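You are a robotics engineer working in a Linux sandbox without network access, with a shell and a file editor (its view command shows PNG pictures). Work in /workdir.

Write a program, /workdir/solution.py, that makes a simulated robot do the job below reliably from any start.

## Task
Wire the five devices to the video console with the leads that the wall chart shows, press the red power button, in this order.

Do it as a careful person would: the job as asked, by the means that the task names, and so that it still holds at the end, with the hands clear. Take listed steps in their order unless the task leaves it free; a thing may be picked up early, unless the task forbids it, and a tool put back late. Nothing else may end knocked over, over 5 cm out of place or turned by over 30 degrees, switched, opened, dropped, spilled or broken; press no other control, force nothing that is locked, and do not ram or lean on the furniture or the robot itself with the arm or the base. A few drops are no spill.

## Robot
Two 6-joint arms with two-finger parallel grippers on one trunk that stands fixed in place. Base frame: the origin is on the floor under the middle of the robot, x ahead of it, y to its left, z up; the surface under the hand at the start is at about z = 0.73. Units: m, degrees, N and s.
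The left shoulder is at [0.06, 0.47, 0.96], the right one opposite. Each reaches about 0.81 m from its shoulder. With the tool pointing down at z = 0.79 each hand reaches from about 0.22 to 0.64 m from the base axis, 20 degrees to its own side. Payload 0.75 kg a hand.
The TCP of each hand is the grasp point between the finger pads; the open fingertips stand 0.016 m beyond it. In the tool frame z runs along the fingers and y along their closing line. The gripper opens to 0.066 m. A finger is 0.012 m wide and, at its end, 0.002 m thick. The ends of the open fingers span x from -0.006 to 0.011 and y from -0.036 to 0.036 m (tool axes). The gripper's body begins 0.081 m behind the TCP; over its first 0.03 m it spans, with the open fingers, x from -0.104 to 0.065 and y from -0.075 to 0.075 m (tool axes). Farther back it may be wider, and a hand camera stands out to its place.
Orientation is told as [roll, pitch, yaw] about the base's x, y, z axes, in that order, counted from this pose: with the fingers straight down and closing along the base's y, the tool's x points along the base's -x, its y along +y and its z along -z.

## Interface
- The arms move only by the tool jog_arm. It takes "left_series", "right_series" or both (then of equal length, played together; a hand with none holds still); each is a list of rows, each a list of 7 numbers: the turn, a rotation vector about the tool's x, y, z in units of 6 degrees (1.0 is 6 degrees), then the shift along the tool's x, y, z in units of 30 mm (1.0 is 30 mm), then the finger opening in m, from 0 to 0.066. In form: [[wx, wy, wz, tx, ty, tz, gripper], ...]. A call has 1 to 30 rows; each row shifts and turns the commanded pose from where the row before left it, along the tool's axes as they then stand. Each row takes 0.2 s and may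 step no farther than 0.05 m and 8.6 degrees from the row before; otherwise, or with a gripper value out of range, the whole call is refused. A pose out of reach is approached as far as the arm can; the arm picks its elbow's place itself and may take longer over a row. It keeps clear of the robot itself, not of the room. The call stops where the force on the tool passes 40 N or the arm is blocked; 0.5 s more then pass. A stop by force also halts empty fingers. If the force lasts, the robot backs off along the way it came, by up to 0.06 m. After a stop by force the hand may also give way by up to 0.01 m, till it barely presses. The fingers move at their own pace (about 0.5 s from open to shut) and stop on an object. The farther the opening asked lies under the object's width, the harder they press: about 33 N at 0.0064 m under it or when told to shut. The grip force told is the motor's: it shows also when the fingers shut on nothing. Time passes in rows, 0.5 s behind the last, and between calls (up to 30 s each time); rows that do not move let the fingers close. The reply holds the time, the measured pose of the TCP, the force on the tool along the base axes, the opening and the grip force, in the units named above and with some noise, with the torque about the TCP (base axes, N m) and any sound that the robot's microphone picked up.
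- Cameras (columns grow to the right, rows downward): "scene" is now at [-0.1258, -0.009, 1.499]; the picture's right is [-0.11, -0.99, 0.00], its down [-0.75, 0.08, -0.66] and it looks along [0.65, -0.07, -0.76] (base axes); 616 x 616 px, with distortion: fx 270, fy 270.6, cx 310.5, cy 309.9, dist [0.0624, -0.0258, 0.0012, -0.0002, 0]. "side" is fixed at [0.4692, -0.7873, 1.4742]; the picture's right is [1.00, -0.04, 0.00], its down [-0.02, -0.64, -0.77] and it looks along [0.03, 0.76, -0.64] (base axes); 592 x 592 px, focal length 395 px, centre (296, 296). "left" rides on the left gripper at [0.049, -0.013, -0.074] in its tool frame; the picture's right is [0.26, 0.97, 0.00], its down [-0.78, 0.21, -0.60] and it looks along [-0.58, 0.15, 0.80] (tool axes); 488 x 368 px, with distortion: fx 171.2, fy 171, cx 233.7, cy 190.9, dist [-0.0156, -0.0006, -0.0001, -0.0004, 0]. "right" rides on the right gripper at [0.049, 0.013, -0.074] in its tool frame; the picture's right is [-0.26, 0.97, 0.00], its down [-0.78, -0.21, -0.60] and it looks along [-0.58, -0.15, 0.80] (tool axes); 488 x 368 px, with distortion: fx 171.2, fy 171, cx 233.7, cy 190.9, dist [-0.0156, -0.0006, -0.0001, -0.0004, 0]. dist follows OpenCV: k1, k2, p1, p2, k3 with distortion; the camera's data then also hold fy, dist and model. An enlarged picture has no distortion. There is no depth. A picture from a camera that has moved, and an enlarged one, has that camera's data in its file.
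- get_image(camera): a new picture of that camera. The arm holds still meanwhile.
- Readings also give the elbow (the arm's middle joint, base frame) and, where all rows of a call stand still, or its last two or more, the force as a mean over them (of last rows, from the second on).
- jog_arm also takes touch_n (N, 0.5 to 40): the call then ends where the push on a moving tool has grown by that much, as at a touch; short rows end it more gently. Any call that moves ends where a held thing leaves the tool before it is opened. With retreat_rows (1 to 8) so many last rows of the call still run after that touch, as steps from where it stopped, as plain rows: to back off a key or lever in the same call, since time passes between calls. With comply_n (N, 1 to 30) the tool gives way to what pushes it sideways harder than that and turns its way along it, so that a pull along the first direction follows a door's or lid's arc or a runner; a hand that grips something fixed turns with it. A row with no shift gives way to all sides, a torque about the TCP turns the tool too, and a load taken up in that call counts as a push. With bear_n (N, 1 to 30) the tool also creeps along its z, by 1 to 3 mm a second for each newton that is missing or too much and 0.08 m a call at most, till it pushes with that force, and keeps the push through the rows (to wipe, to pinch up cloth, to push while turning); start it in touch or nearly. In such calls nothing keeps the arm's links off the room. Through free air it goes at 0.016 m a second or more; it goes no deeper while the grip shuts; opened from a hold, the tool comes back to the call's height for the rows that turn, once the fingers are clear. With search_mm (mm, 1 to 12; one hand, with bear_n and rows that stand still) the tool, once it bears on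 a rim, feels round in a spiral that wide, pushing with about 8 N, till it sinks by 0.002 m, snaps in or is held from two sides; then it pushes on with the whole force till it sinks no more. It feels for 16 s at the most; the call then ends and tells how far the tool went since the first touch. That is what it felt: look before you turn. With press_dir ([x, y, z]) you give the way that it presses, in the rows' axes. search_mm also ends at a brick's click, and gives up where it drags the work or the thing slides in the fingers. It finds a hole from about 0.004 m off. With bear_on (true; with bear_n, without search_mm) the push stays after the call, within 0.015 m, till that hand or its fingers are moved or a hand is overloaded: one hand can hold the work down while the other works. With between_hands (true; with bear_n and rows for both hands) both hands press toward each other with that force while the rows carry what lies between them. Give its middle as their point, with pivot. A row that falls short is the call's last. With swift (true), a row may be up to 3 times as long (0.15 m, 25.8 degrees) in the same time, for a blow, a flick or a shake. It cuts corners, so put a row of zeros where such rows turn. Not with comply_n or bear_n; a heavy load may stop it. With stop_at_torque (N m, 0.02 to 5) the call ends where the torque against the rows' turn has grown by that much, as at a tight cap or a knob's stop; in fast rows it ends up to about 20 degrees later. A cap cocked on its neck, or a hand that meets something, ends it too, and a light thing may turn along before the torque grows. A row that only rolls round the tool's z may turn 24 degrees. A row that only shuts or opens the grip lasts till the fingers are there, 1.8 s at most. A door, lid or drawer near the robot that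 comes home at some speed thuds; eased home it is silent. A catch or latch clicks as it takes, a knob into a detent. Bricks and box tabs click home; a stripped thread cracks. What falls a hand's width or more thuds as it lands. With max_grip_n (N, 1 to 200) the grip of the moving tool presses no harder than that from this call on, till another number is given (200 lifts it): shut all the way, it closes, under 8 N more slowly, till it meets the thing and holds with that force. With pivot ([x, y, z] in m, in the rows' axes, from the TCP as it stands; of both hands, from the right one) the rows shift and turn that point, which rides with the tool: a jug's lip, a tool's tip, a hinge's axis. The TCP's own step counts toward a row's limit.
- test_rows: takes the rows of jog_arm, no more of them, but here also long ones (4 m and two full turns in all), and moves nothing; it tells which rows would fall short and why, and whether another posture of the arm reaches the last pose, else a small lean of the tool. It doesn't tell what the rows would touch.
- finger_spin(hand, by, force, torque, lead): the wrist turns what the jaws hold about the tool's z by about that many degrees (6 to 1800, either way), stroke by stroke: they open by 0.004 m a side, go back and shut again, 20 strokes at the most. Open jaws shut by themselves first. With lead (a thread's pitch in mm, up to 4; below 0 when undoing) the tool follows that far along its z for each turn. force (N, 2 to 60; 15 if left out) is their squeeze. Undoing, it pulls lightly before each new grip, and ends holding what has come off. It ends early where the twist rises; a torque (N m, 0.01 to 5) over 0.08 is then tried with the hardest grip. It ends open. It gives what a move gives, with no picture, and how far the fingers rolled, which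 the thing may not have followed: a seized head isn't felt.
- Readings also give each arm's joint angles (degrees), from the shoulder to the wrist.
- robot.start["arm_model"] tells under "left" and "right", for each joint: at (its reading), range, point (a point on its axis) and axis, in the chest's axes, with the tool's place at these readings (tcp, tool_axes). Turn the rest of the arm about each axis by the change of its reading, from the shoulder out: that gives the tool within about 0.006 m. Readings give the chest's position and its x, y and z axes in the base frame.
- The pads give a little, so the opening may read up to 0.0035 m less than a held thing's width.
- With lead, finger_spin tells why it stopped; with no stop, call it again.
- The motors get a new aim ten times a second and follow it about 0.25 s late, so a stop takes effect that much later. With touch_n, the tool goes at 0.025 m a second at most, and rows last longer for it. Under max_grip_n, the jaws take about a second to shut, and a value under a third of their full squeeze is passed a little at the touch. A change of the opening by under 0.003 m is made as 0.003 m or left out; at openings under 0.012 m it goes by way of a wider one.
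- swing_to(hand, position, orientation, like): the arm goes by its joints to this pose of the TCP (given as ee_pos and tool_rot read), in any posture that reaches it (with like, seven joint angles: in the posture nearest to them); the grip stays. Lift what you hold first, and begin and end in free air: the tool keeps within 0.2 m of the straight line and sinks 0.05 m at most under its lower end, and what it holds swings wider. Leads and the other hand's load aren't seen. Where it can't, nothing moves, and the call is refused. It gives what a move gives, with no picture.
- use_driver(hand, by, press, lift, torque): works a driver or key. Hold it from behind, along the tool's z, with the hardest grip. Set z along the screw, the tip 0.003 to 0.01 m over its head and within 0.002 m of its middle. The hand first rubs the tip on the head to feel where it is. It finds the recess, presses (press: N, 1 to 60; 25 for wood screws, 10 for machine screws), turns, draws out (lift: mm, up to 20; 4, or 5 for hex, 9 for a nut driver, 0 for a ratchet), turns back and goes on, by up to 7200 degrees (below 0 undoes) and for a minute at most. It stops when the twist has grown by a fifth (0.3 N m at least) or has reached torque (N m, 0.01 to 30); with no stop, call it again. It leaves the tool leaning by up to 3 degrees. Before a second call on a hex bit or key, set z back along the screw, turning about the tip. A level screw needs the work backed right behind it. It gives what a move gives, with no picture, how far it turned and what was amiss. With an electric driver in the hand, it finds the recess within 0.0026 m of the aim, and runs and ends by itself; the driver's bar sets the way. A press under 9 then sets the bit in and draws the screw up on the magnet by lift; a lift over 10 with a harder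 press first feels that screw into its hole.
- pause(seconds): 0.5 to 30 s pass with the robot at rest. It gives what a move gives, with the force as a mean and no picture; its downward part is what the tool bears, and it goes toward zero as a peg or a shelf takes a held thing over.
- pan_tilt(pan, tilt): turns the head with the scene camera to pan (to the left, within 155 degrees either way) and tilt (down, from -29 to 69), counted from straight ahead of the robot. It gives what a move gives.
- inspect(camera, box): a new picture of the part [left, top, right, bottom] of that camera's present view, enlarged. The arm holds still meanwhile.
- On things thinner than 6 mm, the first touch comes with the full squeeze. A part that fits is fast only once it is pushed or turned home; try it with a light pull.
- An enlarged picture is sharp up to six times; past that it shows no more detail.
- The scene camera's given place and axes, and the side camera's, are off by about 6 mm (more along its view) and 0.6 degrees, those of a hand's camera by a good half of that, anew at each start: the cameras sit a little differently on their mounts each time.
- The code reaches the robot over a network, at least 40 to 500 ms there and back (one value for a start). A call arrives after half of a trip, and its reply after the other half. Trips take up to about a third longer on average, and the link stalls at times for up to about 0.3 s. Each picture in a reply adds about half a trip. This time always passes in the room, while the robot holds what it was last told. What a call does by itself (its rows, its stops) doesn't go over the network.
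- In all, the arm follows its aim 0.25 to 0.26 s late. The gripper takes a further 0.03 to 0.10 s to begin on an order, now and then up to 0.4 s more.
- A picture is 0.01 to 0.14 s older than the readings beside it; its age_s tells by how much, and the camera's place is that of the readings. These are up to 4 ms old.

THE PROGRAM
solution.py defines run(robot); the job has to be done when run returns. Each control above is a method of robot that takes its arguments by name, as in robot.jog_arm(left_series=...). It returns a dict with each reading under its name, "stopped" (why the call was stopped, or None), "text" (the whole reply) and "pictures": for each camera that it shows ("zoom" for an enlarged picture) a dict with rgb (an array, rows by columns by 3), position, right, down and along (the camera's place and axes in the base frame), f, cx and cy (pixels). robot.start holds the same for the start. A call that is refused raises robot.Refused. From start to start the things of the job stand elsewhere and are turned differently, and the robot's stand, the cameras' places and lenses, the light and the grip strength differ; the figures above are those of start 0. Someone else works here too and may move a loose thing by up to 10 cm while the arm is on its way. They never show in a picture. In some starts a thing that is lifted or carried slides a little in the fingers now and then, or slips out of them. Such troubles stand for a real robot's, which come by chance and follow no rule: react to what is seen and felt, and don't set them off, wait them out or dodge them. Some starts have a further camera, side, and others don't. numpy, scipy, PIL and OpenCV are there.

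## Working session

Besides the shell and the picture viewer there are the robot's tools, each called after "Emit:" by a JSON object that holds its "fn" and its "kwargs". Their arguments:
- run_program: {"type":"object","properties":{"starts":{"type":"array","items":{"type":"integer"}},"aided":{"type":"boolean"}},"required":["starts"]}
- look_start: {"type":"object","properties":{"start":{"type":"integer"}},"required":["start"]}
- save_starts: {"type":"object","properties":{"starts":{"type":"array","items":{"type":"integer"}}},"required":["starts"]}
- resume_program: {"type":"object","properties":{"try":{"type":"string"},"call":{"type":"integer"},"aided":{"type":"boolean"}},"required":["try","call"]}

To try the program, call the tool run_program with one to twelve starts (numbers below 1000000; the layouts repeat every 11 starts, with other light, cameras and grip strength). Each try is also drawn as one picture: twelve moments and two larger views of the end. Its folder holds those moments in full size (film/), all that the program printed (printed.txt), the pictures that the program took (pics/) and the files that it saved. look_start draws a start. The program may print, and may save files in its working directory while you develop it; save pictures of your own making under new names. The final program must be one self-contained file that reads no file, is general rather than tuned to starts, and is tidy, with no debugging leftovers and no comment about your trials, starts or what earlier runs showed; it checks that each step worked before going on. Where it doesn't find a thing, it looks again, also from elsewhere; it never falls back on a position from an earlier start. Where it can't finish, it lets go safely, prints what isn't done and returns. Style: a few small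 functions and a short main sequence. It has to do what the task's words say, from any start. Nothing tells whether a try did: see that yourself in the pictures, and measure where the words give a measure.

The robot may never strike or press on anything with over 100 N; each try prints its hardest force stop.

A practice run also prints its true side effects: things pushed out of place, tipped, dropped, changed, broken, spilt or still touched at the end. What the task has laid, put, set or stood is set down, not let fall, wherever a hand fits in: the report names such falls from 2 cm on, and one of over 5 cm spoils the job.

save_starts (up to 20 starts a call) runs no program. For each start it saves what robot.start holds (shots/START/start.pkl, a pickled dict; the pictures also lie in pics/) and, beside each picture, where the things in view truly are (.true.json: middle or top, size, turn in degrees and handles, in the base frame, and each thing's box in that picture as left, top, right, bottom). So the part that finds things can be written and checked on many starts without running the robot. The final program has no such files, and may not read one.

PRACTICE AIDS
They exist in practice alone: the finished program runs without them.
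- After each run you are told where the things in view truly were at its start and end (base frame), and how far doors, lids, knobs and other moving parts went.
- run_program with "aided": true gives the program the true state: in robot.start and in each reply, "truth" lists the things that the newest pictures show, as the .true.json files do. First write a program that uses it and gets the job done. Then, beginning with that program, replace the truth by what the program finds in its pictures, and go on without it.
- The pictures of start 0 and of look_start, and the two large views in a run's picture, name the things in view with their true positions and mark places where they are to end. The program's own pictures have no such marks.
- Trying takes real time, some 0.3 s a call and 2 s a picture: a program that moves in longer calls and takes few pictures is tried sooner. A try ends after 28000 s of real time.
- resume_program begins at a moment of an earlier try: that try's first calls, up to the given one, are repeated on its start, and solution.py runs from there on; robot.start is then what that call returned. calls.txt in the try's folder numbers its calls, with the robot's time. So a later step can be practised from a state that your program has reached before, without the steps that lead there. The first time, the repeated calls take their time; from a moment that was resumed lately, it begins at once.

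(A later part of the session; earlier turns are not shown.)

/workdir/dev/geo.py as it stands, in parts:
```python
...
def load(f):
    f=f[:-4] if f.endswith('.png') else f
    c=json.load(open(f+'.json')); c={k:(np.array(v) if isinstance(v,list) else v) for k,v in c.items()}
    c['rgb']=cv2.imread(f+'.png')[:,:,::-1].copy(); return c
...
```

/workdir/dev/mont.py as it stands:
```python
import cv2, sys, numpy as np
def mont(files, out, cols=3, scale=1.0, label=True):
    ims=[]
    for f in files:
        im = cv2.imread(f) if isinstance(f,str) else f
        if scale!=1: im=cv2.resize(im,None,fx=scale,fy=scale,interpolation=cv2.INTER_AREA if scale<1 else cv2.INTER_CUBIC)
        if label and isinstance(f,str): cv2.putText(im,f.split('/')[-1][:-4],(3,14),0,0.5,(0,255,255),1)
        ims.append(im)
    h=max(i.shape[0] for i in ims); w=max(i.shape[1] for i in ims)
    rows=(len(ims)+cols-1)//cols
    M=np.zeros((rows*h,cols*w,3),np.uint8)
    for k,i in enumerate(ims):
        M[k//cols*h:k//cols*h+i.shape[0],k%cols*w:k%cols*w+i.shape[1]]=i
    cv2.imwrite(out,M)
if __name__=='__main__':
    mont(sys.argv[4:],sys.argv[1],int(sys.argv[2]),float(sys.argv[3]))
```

Emit:
{"fn": "run_program", "kwargs": {"starts": [0,1,2,3,4,5,6,7,8,9,10], "aided": true}}

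```text
start 0: the program ran to its end; ended at 8 s after 9 calls; force stops 0; side effects: none; picture: runs/007_start0/film.png
truly, at the start (base frame, m): yellow lead middle [0.317, -0.094, 0.732]; yellow plug middle [0.415, -0.008, 0.736], turned -64.0 degrees; yellow plug middle [0.446, -0.073, 0.736], turned -64.0 degrees; red lead middle [0.35, 0.24, 0.732]; red plug middle [0.462, 0.307, 0.735], turned -75.0 degrees; red plug middle [0.48, 0.237, 0.735], turned -75.0 degrees; green lead middle [0.345, 0.039, 0.732]; green plug middle [0.437, 0.134, 0.736], turned -59.0 degrees; green plug middle [0.473, 0.072, 0.736], turned -59.0 degrees; blue lead middle [0.295, -0.353, 0.732]; blue plug middle [0.398, -0.274, 0.735], turned -68.0 degrees; blue plug middle [0.424, -0.34, 0.735], turned -68.0 degrees; white lead middle [0.289, -0.223, 0.732]; white plug middle [0.382, -0.133, 0.735], turned -62.0 degrees; white plug middle [0.416, -0.196, 0.735], turned -62.0 degrees; red power button middle [0.591, -0.063, 0.789], slid to -0.0 (shut 0.0, open 0.003)
truly, at the end (base frame, m): yellow lead middle [0.317, -0.094, 0.732]; yellow plug middle [0.415, -0.008, 0.736], turned -64.0 degrees; yellow plug middle [0.446, -0.073, 0.736], turned -64.0 degrees; red lead middle [0.35, 0.24, 0.732]; red plug middle [0.462, 0.307, 0.735], turned -75.0 degrees; red plug middle [0.48, 0.237, 0.735], turned -75.0 degrees; green lead middle [0.345, 0.039, 0.732]; green plug middle [0.437, 0.134, 0.736], turned -59.0 degrees; green plug middle [0.473, 0.072, 0.736], turned -59.0 degrees; blue lead middle [0.295, -0.353, 0.732]; blue plug middle [0.398, -0.274, 0.735], turned -68.0 degrees; blue plug middle [0.424, -0.34, 0.735], turned -68.0 degrees; white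 lead middle [0.289, -0.223, 0.732]; white plug middle [0.382, -0.133, 0.735], turned -62.0 degrees; white plug middle [0.416, -0.196, 0.735], turned -62.0 degrees; red power button middle [0.591, -0.063, 0.789], slid to -0.0 (shut 0.0, open 0.003)
truly, parts that move: red power button slides from 0 (shut) to 3 (open) mm: -0 at the start, -0 to -0 on the way, -0 at the end
left cmd [0.33 0.41 1.03] [  0. -30.   0.] got [0.3297 0.4101 1.0282] [ -1.1 -29.7   0.4] F [ 0.7 -0.9  1.2] t 3.0 None []
right cmd [ 0.33 -0.41  1.03] [  0. -30.   0.] got [ 0.3302 -0.4076  1.0298] [  0.6 -29.9  -0.3] F [0.8 1.4 0.3] t 5.0 None []

start 1: the program ran to its end; ended at 10 s after 9 calls; force stops 0; side effects: none; picture: runs/007_start1/film.png
truly, at the start (base frame, m): yellow lead middle [0.323, -0.09, 0.732]; yellow plug middle [0.422, -0.006, 0.736], turned -66.0 degrees; yellow plug middle [0.452, -0.072, 0.736], turned -66.0 degrees; red lead middle [0.301, 0.128, 0.734]; red plug middle [0.385, 0.228, 0.736], turned -56.0 degrees; red plug middle [0.425, 0.167, 0.736], turned -56.0 degrees; green lead middle [0.335, 0.144, 0.733]; green plug middle [0.466, 0.112, 0.736], turned -120.0 degrees; green plug middle [0.426, 0.05, 0.736], turned -115.0 degrees; blue lead middle [0.311, -0.323, 0.732]; blue plug middle [0.435, -0.29, 0.735], turned -83.0 degrees; blue plug middle [0.436, -0.362, 0.735], turned -95.0 degrees; white lead middle [0.316, -0.229, 0.732]; white plug middle [0.421, -0.153, 0.735], turned -68.0 degrees; white plug middle [0.447, -0.22, 0.735], turned -70.0 degrees; red power button middle [0.591, -0.063, 0.789], slid to -0.0 (shut 0.0, open 0.003)
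truly, at the end (base frame, m): yellow lead middle [0.323, -0.09, 0.732]; yellow plug middle [0.422, -0.006, 0.736], turned -66.0 degrees; yellow plug middle [0.452, -0.072, 0.736], turned -66.0 degrees; red lead middle [0.301, 0.128, 0.734]; red plug middle [0.385, 0.228, 0.736], turned -56.0 degrees; red plug middle [0.425, 0.167, 0.736], turned -56.0 degrees; green lead middle [0.335, 0.144, 0.733]; green plug middle [0.466, 0.112, 0.736], turned -120.0 degrees; green plug middle [0.426, 0.05, 0.736], turned -115.0 degrees; blue lead middle [0.311, -0.323, 0.732]; blue plug middle [0.435, -0.29, 0.735], turned -83.0 degrees; blue plug middle [0.436, -0.362, 0.735], turned -95.0 degrees; white lead middle [0.316, -0.229, 0.732]; white plug middle [0.421, -0.153, 0.735], turned -68.0 degrees; white plug middle [0.447, -0.22, 0.735], turned -70.0 degrees; red power button middle [0.591, -0.063, 0.789], slid to -0.0 (shut 0.0, open 0.003)
truly, parts that move: red power button slides from 0 (shut) to 3 (open) mm: -0 at the start, -0 to -0 on the way, -0 at the end
left cmd [0.33 0.41 1.03] [  0. -30.   0.] got [0.3327 0.4086 1.03  ] [ -1.  -29.8   0.9] F [ 0.4 -1.4  0.7] t 2.5 None []
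right cmd [ 0.33 -0.41  1.03] [  0. -30.   0.] got [ 0.3307 -0.4079  1.0286] [  0.7 -29.5  -0.6] F [2.4 0.4 0.6] t 5.6 None []

start 2: the program ran to its end; ended at 8 s after 9 calls; force stops 0; side effects: none; picture: runs/007_start2/film.png
truly, at the start (base frame, m): yellow lead middle [0.331, -0.034, 0.733]; yellow plug middle [0.453, 0.004, 0.736], turned -92.0 degrees; yellow plug middle [0.459, -0.069, 0.736], turned -92.0 degrees; red lead middle [0.344, 0.085, 0.732]; red plug middle [0.431, 0.177, 0.735], turned -62.0 degrees; red plug middle [0.473, 0.119, 0.735], turned -58.0 degrees; green lead middle [0.294, 0.031, 0.734]; green plug middle [0.374, 0.117, 0.736], turned -63.0 degrees; green plug middle [0.426, 0.085, 0.739], turned -56.0 degrees; blue lead middle [0.27, -0.341, 0.732]; blue plug middle [0.352, -0.239, 0.735], turned -55.0 degrees; blue plug middle [0.393, -0.298, 0.735], turned -55.0 degrees; white lead middle [0.327, -0.098, 0.733]; white plug middle [0.432, -0.029, 0.735], turned -78.0 degrees; white plug middle [0.463, -0.103, 0.735], turned -80.0 degrees; red power button middle [0.591, -0.063, 0.789], slid to -0.0 (shut 0.0, open 0.003)
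truly, at the end (base frame, m): yellow lead middle [0.331, -0.034, 0.733]; yellow plug middle [0.453, 0.004, 0.736], turned -92.0 degrees; yellow plug middle [0.459, -0.069, 0.736], turned -92.0 degrees; red lead middle [0.344, 0.085, 0.732]; red plug middle [0.431, 0.177, 0.735], turned -62.0 degrees; red plug middle [0.473, 0.119, 0.735], turned -58.0 degrees; green lead middle [0.294, 0.031, 0.734]; green plug middle [0.374, 0.117, 0.736], turned -63.0 degrees; green plug middle [0.426, 0.085, 0.739], turned -56.0 degrees; blue lead middle [0.27, -0.341, 0.732]; blue plug middle [0.352, -0.239, 0.735], turned -55.0 degrees; blue plug middle [0.393, -0.298, 0.735], turned -55.0 degrees; white lead middle [0.327, -0.098, 0.733]; white plug middle [0.432, -0.029, 0.735], turned -78.0 degrees; white plug middle [0.463, -0.103, 0.735], turned -80.0 degrees; red power button middle [0.591, -0.063, 0.789], slid to -0.0 (shut 0.0, open 0.003)
truly, parts that move: red power button slides from 0 (shut) to 3 (open) mm: -0 at the start, -0 to -0 on the way, -0 at the end
left cmd [0.33 0.41 1.03] [  0. -30.   0.] got [0.3291 0.4081 1.0322] [ -0.6 -29.8   0.4] F [ 1.2 -0.5  0.5] t 2.6 None []
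right cmd [ 0.33 -0.41  1.03] [  0. -30.   0.] got [ 0.329  -0.4088  1.03  ] [  0.9 -30.   -0.8] F [1.4 1.6 0.7] t 4.9 None []

start 3: the program ran to its end; ended at 9 s after 9 calls; force stops 0; side effects: none; picture: runs/007_start3/film.png
truly, at the start (base frame, m): yellow lead middle [0.346, -0.007, 0.733]; yellow plug middle [0.476, -0.004, 0.736], turned -106.0 degrees; yellow plug middle [0.459, -0.074, 0.736], turned -106.0 degrees; red lead middle [0.345, 0.219, 0.732]; red plug middle [0.47, 0.255, 0.735], turned -90.0 degrees; red plug middle [0.47, 0.183, 0.735], turned -90.0 degrees; green lead middle [0.271, 0.055, 0.733]; green plug middle [0.393, 0.108, 0.736], turned -83.0 degrees; green plug middle [0.401, 0.036, 0.737], turned -83.0 degrees; blue lead middle [0.269, -0.266, 0.732]; blue plug middle [0.399, -0.261, 0.735], turned -104.0 degrees; blue plug middle [0.382, -0.331, 0.735], turned -104.0 degrees; white lead middle [0.307, -0.153, 0.732]; white plug middle [0.436, -0.133, 0.735], turned -97.0 degrees; white plug middle [0.427, -0.204, 0.735], turned -97.0 degrees; red power button middle [0.591, -0.063, 0.789], slid to -0.0 (shut 0.0, open 0.003)
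truly, at the end (base frame, m): yellow lead middle [0.346, -0.007, 0.733]; yellow plug middle [0.476, -0.004, 0.736], turned -106.0 degrees; yellow plug middle [0.459, -0.074, 0.736], turned -106.0 degrees; red lead middle [0.345, 0.219, 0.732]; red plug middle [0.47, 0.255, 0.735], turned -90.0 degrees; red plug middle [0.47, 0.183, 0.735], turned -90.0 degrees; green lead middle [0.271, 0.055, 0.733]; green plug middle [0.393, 0.108, 0.736], turned -83.0 degrees; green plug middle [0.401, 0.036, 0.737], turned -83.0 degrees; blue lead middle [0.269, -0.266, 0.732]; blue plug middle [0.399, -0.261, 0.735], turned -104.0 degrees; blue plug middle [0.382, -0.331, 0.735], turned -104.0 degrees; white lead middle [0.307, -0.153, 0.732]; white plug middle [0.436, -0.133, 0.735], turned -97.0 degrees; white plug middle [0.427, -0.204, 0.735], turned -97.0 degrees; red power button middle [0.591, -0.063, 0.789], slid to -0.0 (shut 0.0, open 0.003)
truly, parts that move: red power button slides from 0 (shut) to 3 (open) mm: -0 at the start, -0 to -0 on the way, -0 at the end
left cmd [0.33 0.41 1.03] [  0. -30.   0.] got [0.3298 0.4081 1.0286] [ -0.9 -29.4   0.6] F [ 1.7 -0.1  1.2] t 3.1 None []
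right cmd [ 0.33 -0.41  1.03] [  0. -30.   0.] got [ 0.3307 -0.4094  1.0308] [  0.8 -30.1  -0.6] F [ 1.3 -0.5  1.6] t 5.3 None []

start 4: the program ran to its end; ended at 7 s after 9 calls; force stops 0; side effects: none; picture: runs/007_start4/film.png
truly, at the start (base frame, m): yellow lead middle [0.343, -0.051, 0.732]; yellow plug middle [0.453, 0.019, 0.736], turned -74.0 degrees; yellow plug middle [0.474, -0.05, 0.736], turned -74.0 degrees; red lead middle [0.317, 0.175, 0.735]; red plug middle [0.411, 0.269, 0.735], turned -60.0 degrees; red plug middle [0.441, 0.202, 0.736], turned -60.0 degrees; green lead middle [0.323, 0.149, 0.733]; green plug middle [0.458, 0.141, 0.736], turned -109.0 degrees; green plug middle [0.43, 0.074, 0.736], turned -105.0 degrees; blue lead middle [0.326, -0.341, 0.732]; blue plug middle [0.447, -0.293, 0.735], turned -85.0 degrees; blue plug middle [0.454, -0.365, 0.735], turned -85.0 degrees; white lead middle [0.309, -0.161, 0.732]; white plug middle [0.436, -0.132, 0.735], turned -93.0 degrees; white plug middle [0.432, -0.204, 0.735], turned -93.0 degrees; red power button middle [0.591, -0.063, 0.789], slid to -0.0 (shut 0.0, open 0.003)
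truly, at the end (base frame, m): yellow lead middle [0.343, -0.051, 0.732]; yellow plug middle [0.453, 0.019, 0.736], turned -74.0 degrees; yellow plug middle [0.474, -0.05, 0.736], turned -74.0 degrees; red lead middle [0.317, 0.175, 0.735]; red plug middle [0.411, 0.269, 0.735], turned -60.0 degrees; red plug middle [0.441, 0.202, 0.736], turned -60.0 degrees; green lead middle [0.323, 0.149, 0.733]; green plug middle [0.458, 0.141, 0.736], turned -109.0 degrees; green plug middle [0.43, 0.074, 0.736], turned -105.0 degrees; blue lead middle [0.326, -0.341, 0.732]; blue plug middle [0.447, -0.293, 0.735], turned -85.0 degrees; blue plug middle [0.454, -0.365, 0.735], turned -85.0 degrees; white lead middle [0.309, -0.161, 0.732]; white plug middle [0.436, -0.132, 0.735], turned -93.0 degrees; white plug middle [0.432, -0.204, 0.735], turned -93.0 degrees; red power button middle [0.591, -0.063, 0.789], slid to -0.0 (shut 0.0, open 0.003)
truly, parts that move: red power button slides from 0 (shut) to 3 (open) mm: -0 at the start, -0 to -0 on the way, -0 at the end
left cmd [0.33 0.41 1.03] [  0. -30.   0.] got [0.3298 0.4076 1.0303] [ -0.6 -29.8   0.4] F [ 1.1 -0.3  0.6] t 2.7 None []
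right cmd [ 0.33 -0.41  1.03] [  0. -30.   0.] got [ 0.3307 -0.408   1.029 ] [  0.8 -29.7  -0.7] F [1.8 1.4 0.2] t 5.1 None []

start 5: the program ran to its end; ended at 9 s after 9 calls; force stops 0; side effects: none; picture: runs/007_start5/film.png
truly, at the start (base frame, m): yellow lead middle [0.315, 0.082, 0.732]; yellow plug middle [0.444, 0.069, 0.736], turned -113.0 degrees; yellow plug middle [0.417, 0.001, 0.736], turned -112.0 degrees; red lead middle [0.35, 0.217, 0.732]; red plug middle [0.434, 0.322, 0.735], turned -53.0 degrees; red plug middle [0.468, 0.26, 0.735], turned -56.0 degrees; green lead middle [0.321, 0.137, 0.736]; green plug middle [0.433, 0.182, 0.736], turned -85.0 degrees; green plug middle [0.459, 0.136, 0.736], turned -81.0 degrees; blue lead middle [0.269, -0.285, 0.732]; blue plug middle [0.371, -0.205, 0.735], turned -68.0 degrees; blue plug middle [0.398, -0.271, 0.735], turned -68.0 degrees; white lead middle [0.278, -0.093, 0.732]; white plug middle [0.405, -0.064, 0.735], turned -93.0 degrees; white plug middle [0.401, -0.136, 0.735], turned -93.0 degrees; red power button middle [0.591, -0.013, 0.789], slid to -0.0 (shut 0.0, open 0.003)
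truly, at the end (base frame, m): yellow lead middle [0.315, 0.082, 0.732]; yellow plug middle [0.444, 0.069, 0.736], turned -113.0 degrees; yellow plug middle [0.417, 0.001, 0.736], turned -112.0 degrees; red lead middle [0.35, 0.217, 0.732]; red plug middle [0.434, 0.322, 0.735], turned -53.0 degrees; red plug middle [0.468, 0.26, 0.735], turned -56.0 degrees; green lead middle [0.321, 0.137, 0.736]; green plug middle [0.433, 0.182, 0.736], turned -85.0 degrees; green plug middle [0.459, 0.136, 0.736], turned -81.0 degrees; blue lead middle [0.269, -0.285, 0.732]; blue plug middle [0.371, -0.205, 0.735], turned -68.0 degrees; blue plug middle [0.398, -0.271, 0.735], turned -68.0 degrees; white lead middle [0.278, -0.093, 0.732]; white plug middle [0.405, -0.064, 0.735], turned -93.0 degrees; white plug middle [0.401, -0.136, 0.735], turned -93.0 degrees; red power button middle [0.591, -0.013, 0.789], slid to -0.0 (shut 0.0, open 0.003)
truly, parts that move: red power button slides from 0 (shut) to 3 (open) mm: -0 at the start, -0 to -0 on the way, -0 at the end
left cmd [0.33 0.41 1.03] [  0. -30.   0.] got [0.3302 0.4091 1.0301] [ -0.6 -30.    0.6] F [ 1.2 -0.1  0.5] t 2.5 None []
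right cmd [ 0.33 -0.41  1.03] [  0. -30.   0.] got [ 0.3297 -0.4069  1.0296] [  0.6 -30.   -0.4] F [1.3 0.7 1.3] t 5.2 None []

start 6: the program ran to its end; ended at 8 s after 9 calls; force stops 0; side effects: none; picture: runs/007_start6/film.png
truly, at the start (base frame, m): yellow lead middle [0.305, -0.047, 0.732]; yellow plug middle [0.431, -0.017, 0.736], turned -93.0 degrees; yellow plug middle [0.428, -0.089, 0.736], turned -93.0 degrees; red lead middle [0.301, 0.196, 0.732]; red plug middle [0.417, 0.256, 0.735], turned -79.0 degrees; red plug middle [0.431, 0.185, 0.735], turned -79.0 degrees; green lead middle [0.293, 0.071, 0.732]; green plug middle [0.411, 0.132, 0.736], turned -78.0 degrees; green plug middle [0.426, 0.062, 0.736], turned -78.0 degrees; blue lead middle [0.324, -0.273, 0.733]; blue plug middle [0.457, -0.287, 0.735], turned -108.0 degrees; blue plug middle [0.423, -0.35, 0.735], turned -111.0 degrees; white lead middle [0.291, -0.208, 0.733]; white plug middle [0.402, -0.14, 0.735], turned -73.0 degrees; white plug middle [0.422, -0.211, 0.735], turned -78.0 degrees; red power button middle [0.591, -0.063, 0.789], slid to -0.0 (shut 0.0, open 0.003)
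truly, at the end (base frame, m): yellow lead middle [0.305, -0.047, 0.732]; yellow plug middle [0.431, -0.017, 0.736], turned -93.0 degrees; yellow plug middle [0.428, -0.089, 0.736], turned -93.0 degrees; red lead middle [0.301, 0.196, 0.732]; red plug middle [0.417, 0.256, 0.735], turned -79.0 degrees; red plug middle [0.431, 0.185, 0.735], turned -79.0 degrees; green lead middle [0.293, 0.071, 0.732]; green plug middle [0.411, 0.132, 0.736], turned -78.0 degrees; green plug middle [0.426, 0.062, 0.736], turned -78.0 degrees; blue lead middle [0.324, -0.273, 0.733]; blue plug middle [0.457, -0.287, 0.735], turned -108.0 degrees; blue plug middle [0.423, -0.35, 0.735], turned -111.0 degrees; white lead middle [0.291, -0.208, 0.733]; white plug middle [0.402, -0.14, 0.735], turned -73.0 degrees; white plug middle [0.422, -0.211, 0.735], turned -78.0 degrees; red power button middle [0.591, -0.063, 0.789], slid to -0.0 (shut 0.0, open 0.003)
truly, parts that move: red power button slides from 0 (shut) to 3 (open) mm: -0 at the start, -0 to -0 on the way, -0 at the end
left cmd [0.33 0.41 1.03] [  0. -30.   0.] got [0.3283 0.4085 1.029 ] [ -0.9 -29.8   0.7] F [ 1.5 -0.8  1.8] t 2.9 None []
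right cmd [ 0.33 -0.41  1.03] [  0. -30.   0.] got [ 0.3301 -0.4047  1.0308] [  0.7 -30.2  -0.4] F [0.3 0.9 1.6] t 4.8 None []

start 7: the program ran to its end; ended at 7 s after 9 calls; force stops 0; side effects: none; picture: runs/007_start7/film.png
truly, at the start (base frame, m): yellow lead middle [0.336, -0.038, 0.733]; yellow plug middle [0.449, 0.023, 0.736], turned -78.0 degrees; yellow plug middle [0.464, -0.047, 0.736], turned -78.0 degrees; red lead middle [0.295, 0.329, 0.732]; red plug middle [0.425, 0.326, 0.735], turned -107.0 degrees; red plug middle [0.404, 0.257, 0.735], turned -107.0 degrees; green lead middle [0.336, 0.093, 0.732]; green plug middle [0.435, 0.181, 0.736], turned -64.0 degrees; green plug middle [0.467, 0.116, 0.736], turned -64.0 degrees; blue lead middle [0.279, -0.316, 0.732]; blue plug middle [0.366, -0.22, 0.735], turned -58.0 degrees; blue plug middle [0.404, -0.281, 0.735], turned -58.0 degrees; white lead middle [0.279, -0.151, 0.732]; white plug middle [0.376, -0.063, 0.735], turned -64.0 degrees; white plug middle [0.408, -0.128, 0.735], turned -64.0 degrees; red power button middle [0.591, -0.013, 0.789], slid to -0.0 (shut 0.0, open 0.003)
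truly, at the end (base frame, m): yellow lead middle [0.336, -0.038, 0.733]; yellow plug middle [0.449, 0.023, 0.736], turned -78.0 degrees; yellow plug middle [0.464, -0.047, 0.736], turned -78.0 degrees; red lead middle [0.295, 0.329, 0.732]; red plug middle [0.425, 0.326, 0.735], turned -107.0 degrees; red plug middle [0.404, 0.257, 0.735], turned -107.0 degrees; green lead middle [0.336, 0.093, 0.732]; green plug middle [0.435, 0.181, 0.736], turned -64.0 degrees; green plug middle [0.467, 0.116, 0.736], turned -64.0 degrees; blue lead middle [0.279, -0.316, 0.732]; blue plug middle [0.366, -0.22, 0.735], turned -58.0 degrees; blue plug middle [0.404, -0.281, 0.735], turned -58.0 degrees; white lead middle [0.279, -0.151, 0.732]; white plug middle [0.376, -0.063, 0.735], turned -64.0 degrees; white plug middle [0.408, -0.128, 0.735], turned -64.0 degrees; red power button middle [0.591, -0.013, 0.789], slid to -0.0 (shut 0.0, open 0.003)
truly, parts that move: red power button slides from 0 (shut) to 3 (open) mm: -0 at the start, -0 to -0 on the way, -0 at the end
left cmd [0.33 0.41 1.03] [  0. -30.   0.] got [0.3282 0.4088 1.0292] [ -0.6 -29.8   0.6] F [ 1.  -0.9  0.7] t 2.6 None []
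right cmd [ 0.33 -0.41  1.03] [  0. -30.   0.] got [ 0.3301 -0.408   1.0307] [  0.7 -29.9  -0.5] F [0.8 0.8 0.5] t 5.2 None []

start 8: the program ran to its end; ended at 7 s after 9 calls; force stops 0; side effects: none; picture: runs/007_start8/film.png
truly, at the start (base frame, m): yellow lead middle [0.354, -0.071, 0.733]; yellow plug middle [0.476, -0.028, 0.736], turned -86.0 degrees; yellow plug middle [0.481, -0.1, 0.736], turned -86.0 degrees; red lead middle [0.355, 0.19, 0.732]; red plug middle [0.48, 0.224, 0.735], turned -91.0 degrees; red plug middle [0.479, 0.152, 0.735], turned -91.0 degrees; green lead middle [0.281, -0.028, 0.732]; green plug middle [0.411, 0.0, 0.736], turned -94.0 degrees; green plug middle [0.406, -0.072, 0.736], turned -94.0 degrees; blue lead middle [0.336, -0.31, 0.733]; blue plug middle [0.459, -0.351, 0.735], turned -118.0 degrees; blue plug middle [0.42, -0.41, 0.735], turned -126.0 degrees; white lead middle [0.278, -0.262, 0.733]; white plug middle [0.385, -0.182, 0.735], turned -66.0 degrees; white plug middle [0.4, -0.241, 0.736], turned -59.0 degrees; red power button middle [0.591, -0.113, 0.789], slid to -0.0 (shut 0.0, open 0.003)
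truly, at the end (base frame, m): yellow lead middle [0.354, -0.071, 0.733]; yellow plug middle [0.476, -0.028, 0.736], turned -86.0 degrees; yellow plug middle [0.481, -0.1, 0.736], turned -86.0 degrees; red lead middle [0.355, 0.19, 0.732]; red plug middle [0.48, 0.224, 0.735], turned -91.0 degrees; red plug middle [0.479, 0.152, 0.735], turned -91.0 degrees; green lead middle [0.281, -0.028, 0.732]; green plug middle [0.411, 0.0, 0.736], turned -94.0 degrees; green plug middle [0.406, -0.072, 0.736], turned -94.0 degrees; blue lead middle [0.336, -0.31, 0.733]; blue plug middle [0.459, -0.351, 0.735], turned -118.0 degrees; blue plug middle [0.42, -0.41, 0.735], turned -126.0 degrees; white lead middle [0.278, -0.262, 0.733]; white plug middle [0.385, -0.182, 0.735], turned -66.0 degrees; white plug middle [0.4, -0.241, 0.736], turned -59.0 degrees; red power button middle [0.591, -0.113, 0.789], slid to -0.0 (shut 0.0, open 0.003)
truly, parts that move: red power button slides from 0 (shut) to 3 (open) mm: -0 at the start, -0 to -0 on the way, -0 at the end
left cmd [0.33 0.41 1.03] [  0. -30.   0.] got [0.3321 0.4079 1.0305] [ -0.9 -29.9   0.5] F [ 1.2 -0.8 -0.5] t 3.0 None []
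right cmd [ 0.33 -0.41  1.03] [  0. -30.   0.] got [ 0.3306 -0.4063  1.031 ] [  0.6 -29.8  -0.3] F [0.6 0.5 0.8] t 4.8 None []

start 9: the program ran to its end; ended at 9 s after 9 calls; force stops 0; side effects: none; picture: runs/007_start9/film.png
truly, at the start (base frame, m): yellow lead middle [0.335, -0.047, 0.732]; yellow plug middle [0.461, -0.015, 0.736], turned -92.0 degrees; yellow plug middle [0.458, -0.087, 0.736], turned -92.0 degrees; red lead middle [0.286, 0.259, 0.733]; red plug middle [0.416, 0.276, 0.735], turned -95.0 degrees; red plug middle [0.403, 0.204, 0.735], turned -98.0 degrees; green lead middle [0.32, 0.158, 0.732]; green plug middle [0.448, 0.121, 0.736], turned -118.0 degrees; green plug middle [0.408, 0.06, 0.736], turned -125.0 degrees; blue lead middle [0.27, -0.296, 0.734]; blue plug middle [0.399, -0.282, 0.736], turned -98.0 degrees; blue plug middle [0.388, -0.352, 0.735], turned -102.0 degrees; white lead middle [0.319, -0.239, 0.732]; white plug middle [0.407, -0.142, 0.735], turned -58.0 degrees; white plug middle [0.445, -0.203, 0.735], turned -59.0 degrees; red power button middle [0.591, -0.063, 0.789], slid to -0.0 (shut 0.0, open 0.003)
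truly, at the end (base frame, m): yellow lead middle [0.335, -0.047, 0.732]; yellow plug middle [0.461, -0.015, 0.736], turned -92.0 degrees; yellow plug middle [0.458, -0.087, 0.736], turned -92.0 degrees; red lead middle [0.286, 0.259, 0.733]; red plug middle [0.416, 0.276, 0.735], turned -95.0 degrees; red plug middle [0.403, 0.204, 0.735], turned -98.0 degrees; green lead middle [0.32, 0.158, 0.732]; green plug middle [0.448, 0.121, 0.736], turned -118.0 degrees; green plug middle [0.408, 0.06, 0.736], turned -125.0 degrees; blue lead middle [0.27, -0.296, 0.734]; blue plug middle [0.399, -0.282, 0.736], turned -98.0 degrees; blue plug middle [0.388, -0.352, 0.735], turned -102.0 degrees; white lead middle [0.319, -0.239, 0.732]; white plug middle [0.407, -0.142, 0.735], turned -58.0 degrees; white plug middle [0.445, -0.203, 0.735], turned -59.0 degrees; red power button middle [0.591, -0.063, 0.789], slid to -0.0 (shut 0.0, open 0.003)
truly, parts that move: red power button slides from 0 (shut) to 3 (open) mm: -0 at the start, -0 to -0 on the way, -0 at the end
left cmd [0.33 0.41 1.03] [  0. -30.   0.] got [0.3284 0.4082 1.0307] [ -0.9 -29.9   0.6] F [ 1.5 -0.5  0.3] t 2.9 None []
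right cmd [ 0.33 -0.41  1.03] [  0. -30.   0.] got [ 0.329  -0.408   1.0296] [  0.6 -29.9  -0.5] F [1.3 0.5 0.7] t 5.2 None []

start 10: the program ran to its end; ended at 8 s after 9 calls; force stops 0; side effects: none; picture: runs/007_start10/film.png
truly, at the start (base frame, m): yellow lead middle [0.349, -0.092, 0.732]; yellow plug middle [0.427, 0.011, 0.736], turned -55.0 degrees; yellow plug middle [0.472, -0.046, 0.736], turned -52.0 degrees; red lead middle [0.356, 0.281, 0.732]; red plug middle [0.479, 0.322, 0.735], turned -88.0 degrees; red plug middle [0.482, 0.25, 0.735], turned -88.0 degrees; green lead middle [0.304, 0.104, 0.732]; green plug middle [0.426, 0.154, 0.736], turned -83.0 degrees; green plug middle [0.435, 0.083, 0.736], turned -83.0 degrees; blue lead middle [0.292, -0.265, 0.732]; blue plug middle [0.422, -0.254, 0.735], turned -101.0 degrees; blue plug middle [0.408, -0.324, 0.735], turned -101.0 degrees; white lead middle [0.277, -0.15, 0.734]; white plug middle [0.413, -0.118, 0.736], turned -93.0 degrees; white plug middle [0.388, -0.201, 0.735], turned -93.0 degrees; red power button middle [0.591, -0.063, 0.789], slid to -0.0 (shut 0.0, open 0.003)
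truly, at the end (base frame, m): yellow lead middle [0.349, -0.092, 0.732]; yellow plug middle [0.427, 0.011, 0.736], turned -55.0 degrees; yellow plug middle [0.472, -0.046, 0.736], turned -52.0 degrees; red lead middle [0.356, 0.281, 0.732]; red plug middle [0.479, 0.322, 0.735], turned -88.0 degrees; red plug middle [0.482, 0.25, 0.735], turned -88.0 degrees; green lead middle [0.304, 0.104, 0.732]; green plug middle [0.426, 0.154, 0.736], turned -83.0 degrees; green plug middle [0.435, 0.083, 0.736], turned -83.0 degrees; blue lead middle [0.292, -0.265, 0.732]; blue plug middle [0.422, -0.254, 0.735], turned -101.0 degrees; blue plug middle [0.408, -0.324, 0.735], turned -101.0 degrees; white lead middle [0.277, -0.15, 0.734]; white plug middle [0.413, -0.118, 0.736], turned -93.0 degrees; white plug middle [0.388, -0.201, 0.735], turned -93.0 degrees; red power button middle [0.591, -0.063, 0.789], slid to -0.0 (shut 0.0, open 0.003)
truly, parts that move: red power button slides from 0 (shut) to 3 (open) mm: -0 at the start, -0 to -0 on the way, -0 at the end
left cmd [0.33 0.41 1.03] [  0. -30.   0.] got [0.3305 0.4099 1.0292] [ -0.9 -29.6   0.6] F [ 0.7 -0.4  1.3] t 2.8 None []
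right cmd [ 0.33 -0.41  1.03] [  0. -30.   0.] got [ 0.3288 -0.4084  1.0288] [  0.9 -29.6  -0.8] F [1.2 0.9 1. ] t 5.7 None []
```

```bash
cd /workdir; ls runs/007_start0 runs/007_start0/pics; python3 - <<'E'
import sys; sys.path.insert(0,'dev')
import pickle,cv2,numpy as np
from mont import mont
ims=[]
for s in range(11):
    d=pickle.load(open(f'runs/007_start{s}/survey.pkl','rb'))
    im=np.ascontiguousarray(d['all']['pictures']['zoom']['rgb'][150:480,:,::-1]); cv2.putText(im,str(s),(5,20),0,.7,(0,255,255),2); ims.append(im)
mont(ims,'tmp/a.png',3)
E
```

```text
runs/007_start0:
calls.txt
film
film.png
pics
printed.txt
solution.py
survey.pkl

runs/007_start0/pics:
000_left.json
000_left.png
000_right.json
000_right.png
000_scene.json
000_scene.png
000_side.json
000_side.png
005_scene.json
005_scene.png
006_zoom.json
006_zoom.png
007_zoom.json
007_zoom.png
008_zoom.json
008_zoom.png
009_left.json
009_left.png
010_right.json
010_right.png
```

View /workdir/tmp/a.png

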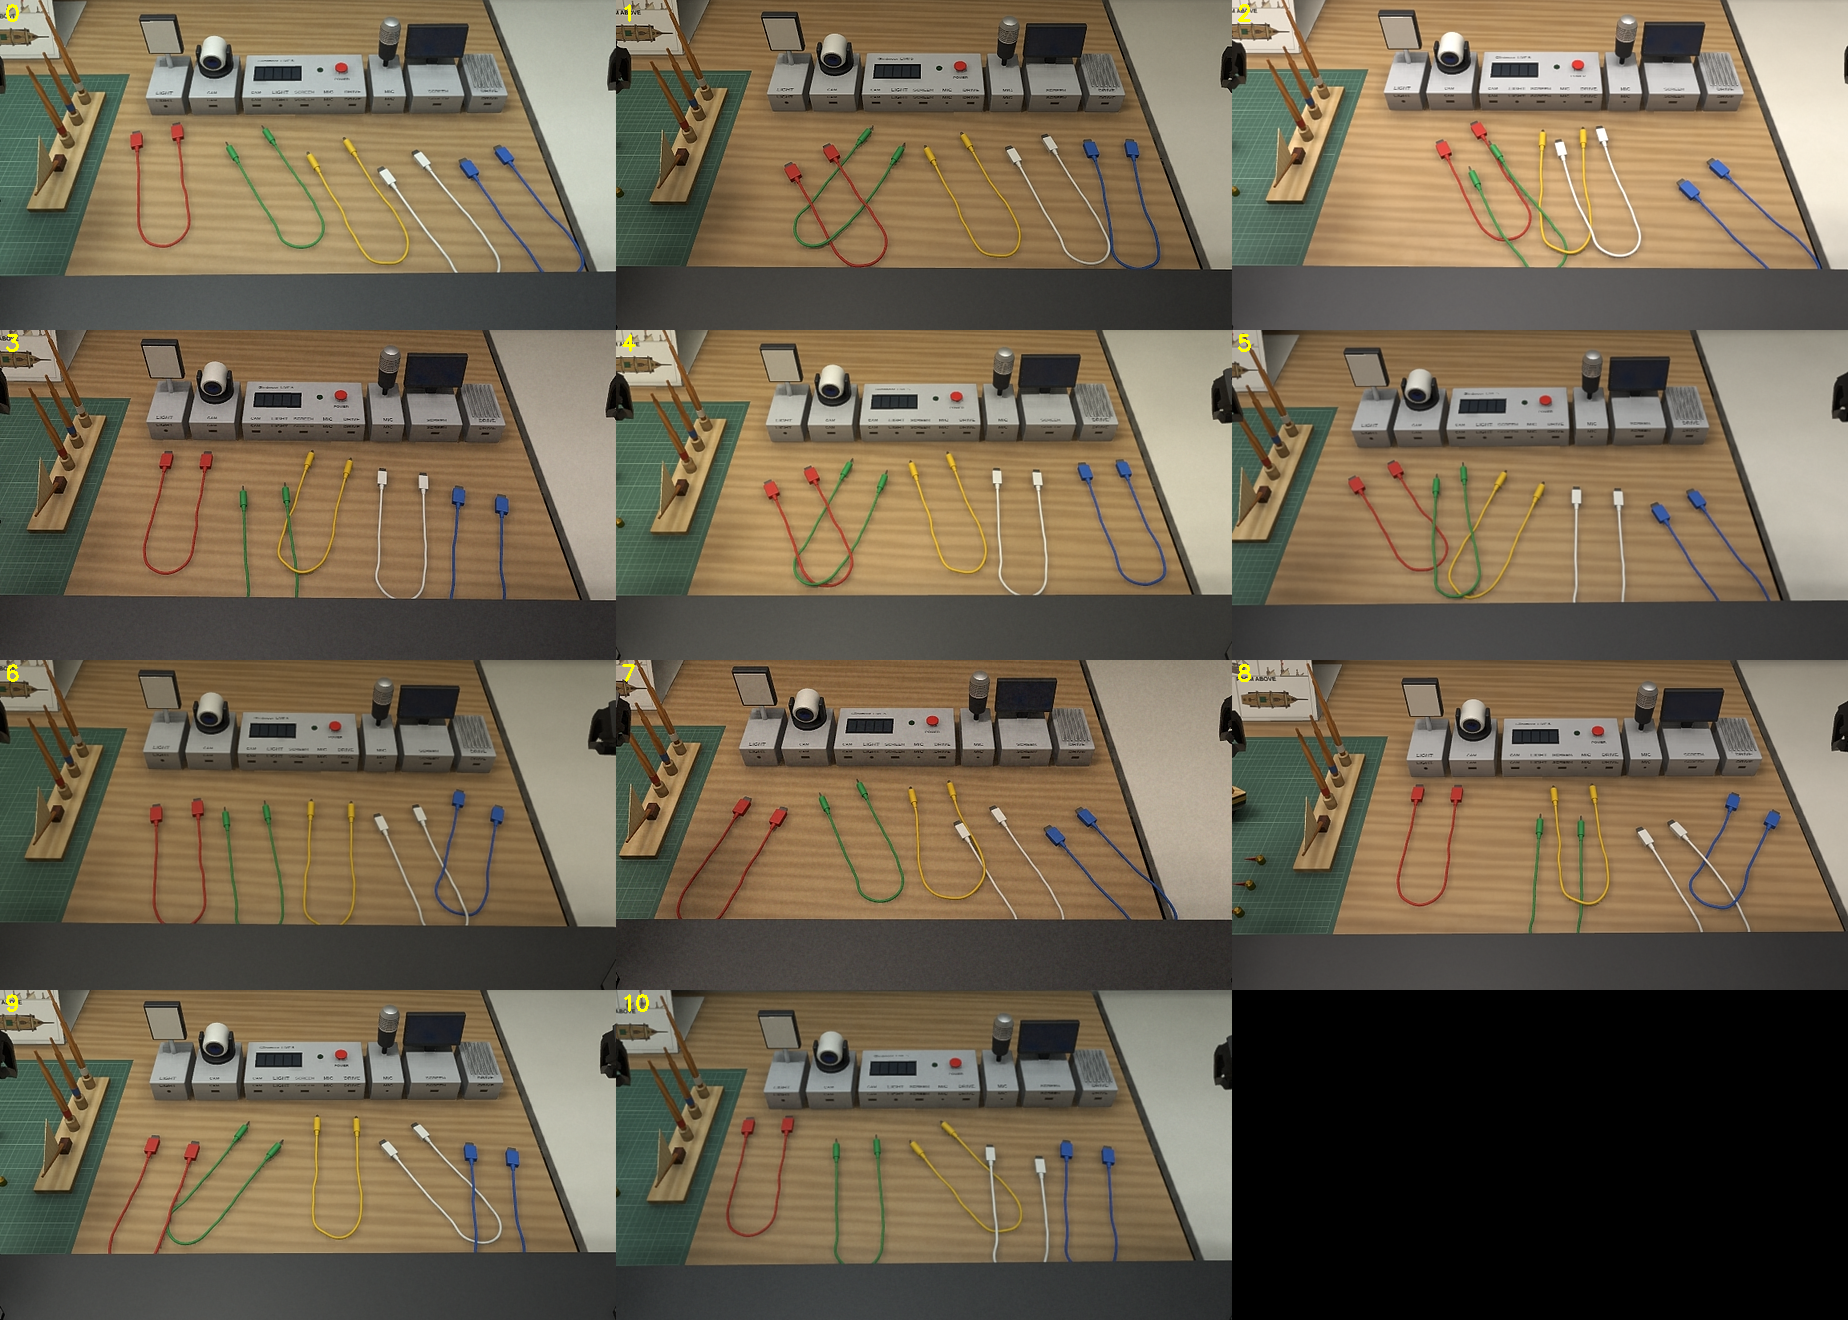

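```bash
cd /workdir; df -h . | tail -1; du -sh runs; python3 - <<'E'
import sys; sys.path.insert(0,'dev')
import pickle,cv2,numpy as np
from mont import mont
d=pickle.load(open(f'runs/007_start3/survey.pkl','rb'))
a=cv2.imread('runs/007_start3/pics/006_zoom.png'); print((a[:,:,::-1]==d['all']['pictures']['zoom']['rgb']).all(), d['all'].keys(), d['all']['pictures']['zoom'].keys())
mont(['runs/002_start0/pics/006_zoom.png','runs/007_start3/pics/009_left.png','runs/007_start3/pics/010_right.png'],'tmp/a.png',3)
E
```

```text
/dev/vda        252G  1.9G   80G   3% /
416M	runs
True dict_keys(['stopped', 'text', '1.91 times; it has an f, cx and cy of its own', 'truth', 'pictures']) dict_keys(['position', 'right', 'down', 'along', 'f', 'cx', 'cy', 'age_s', 'rgb'])
```

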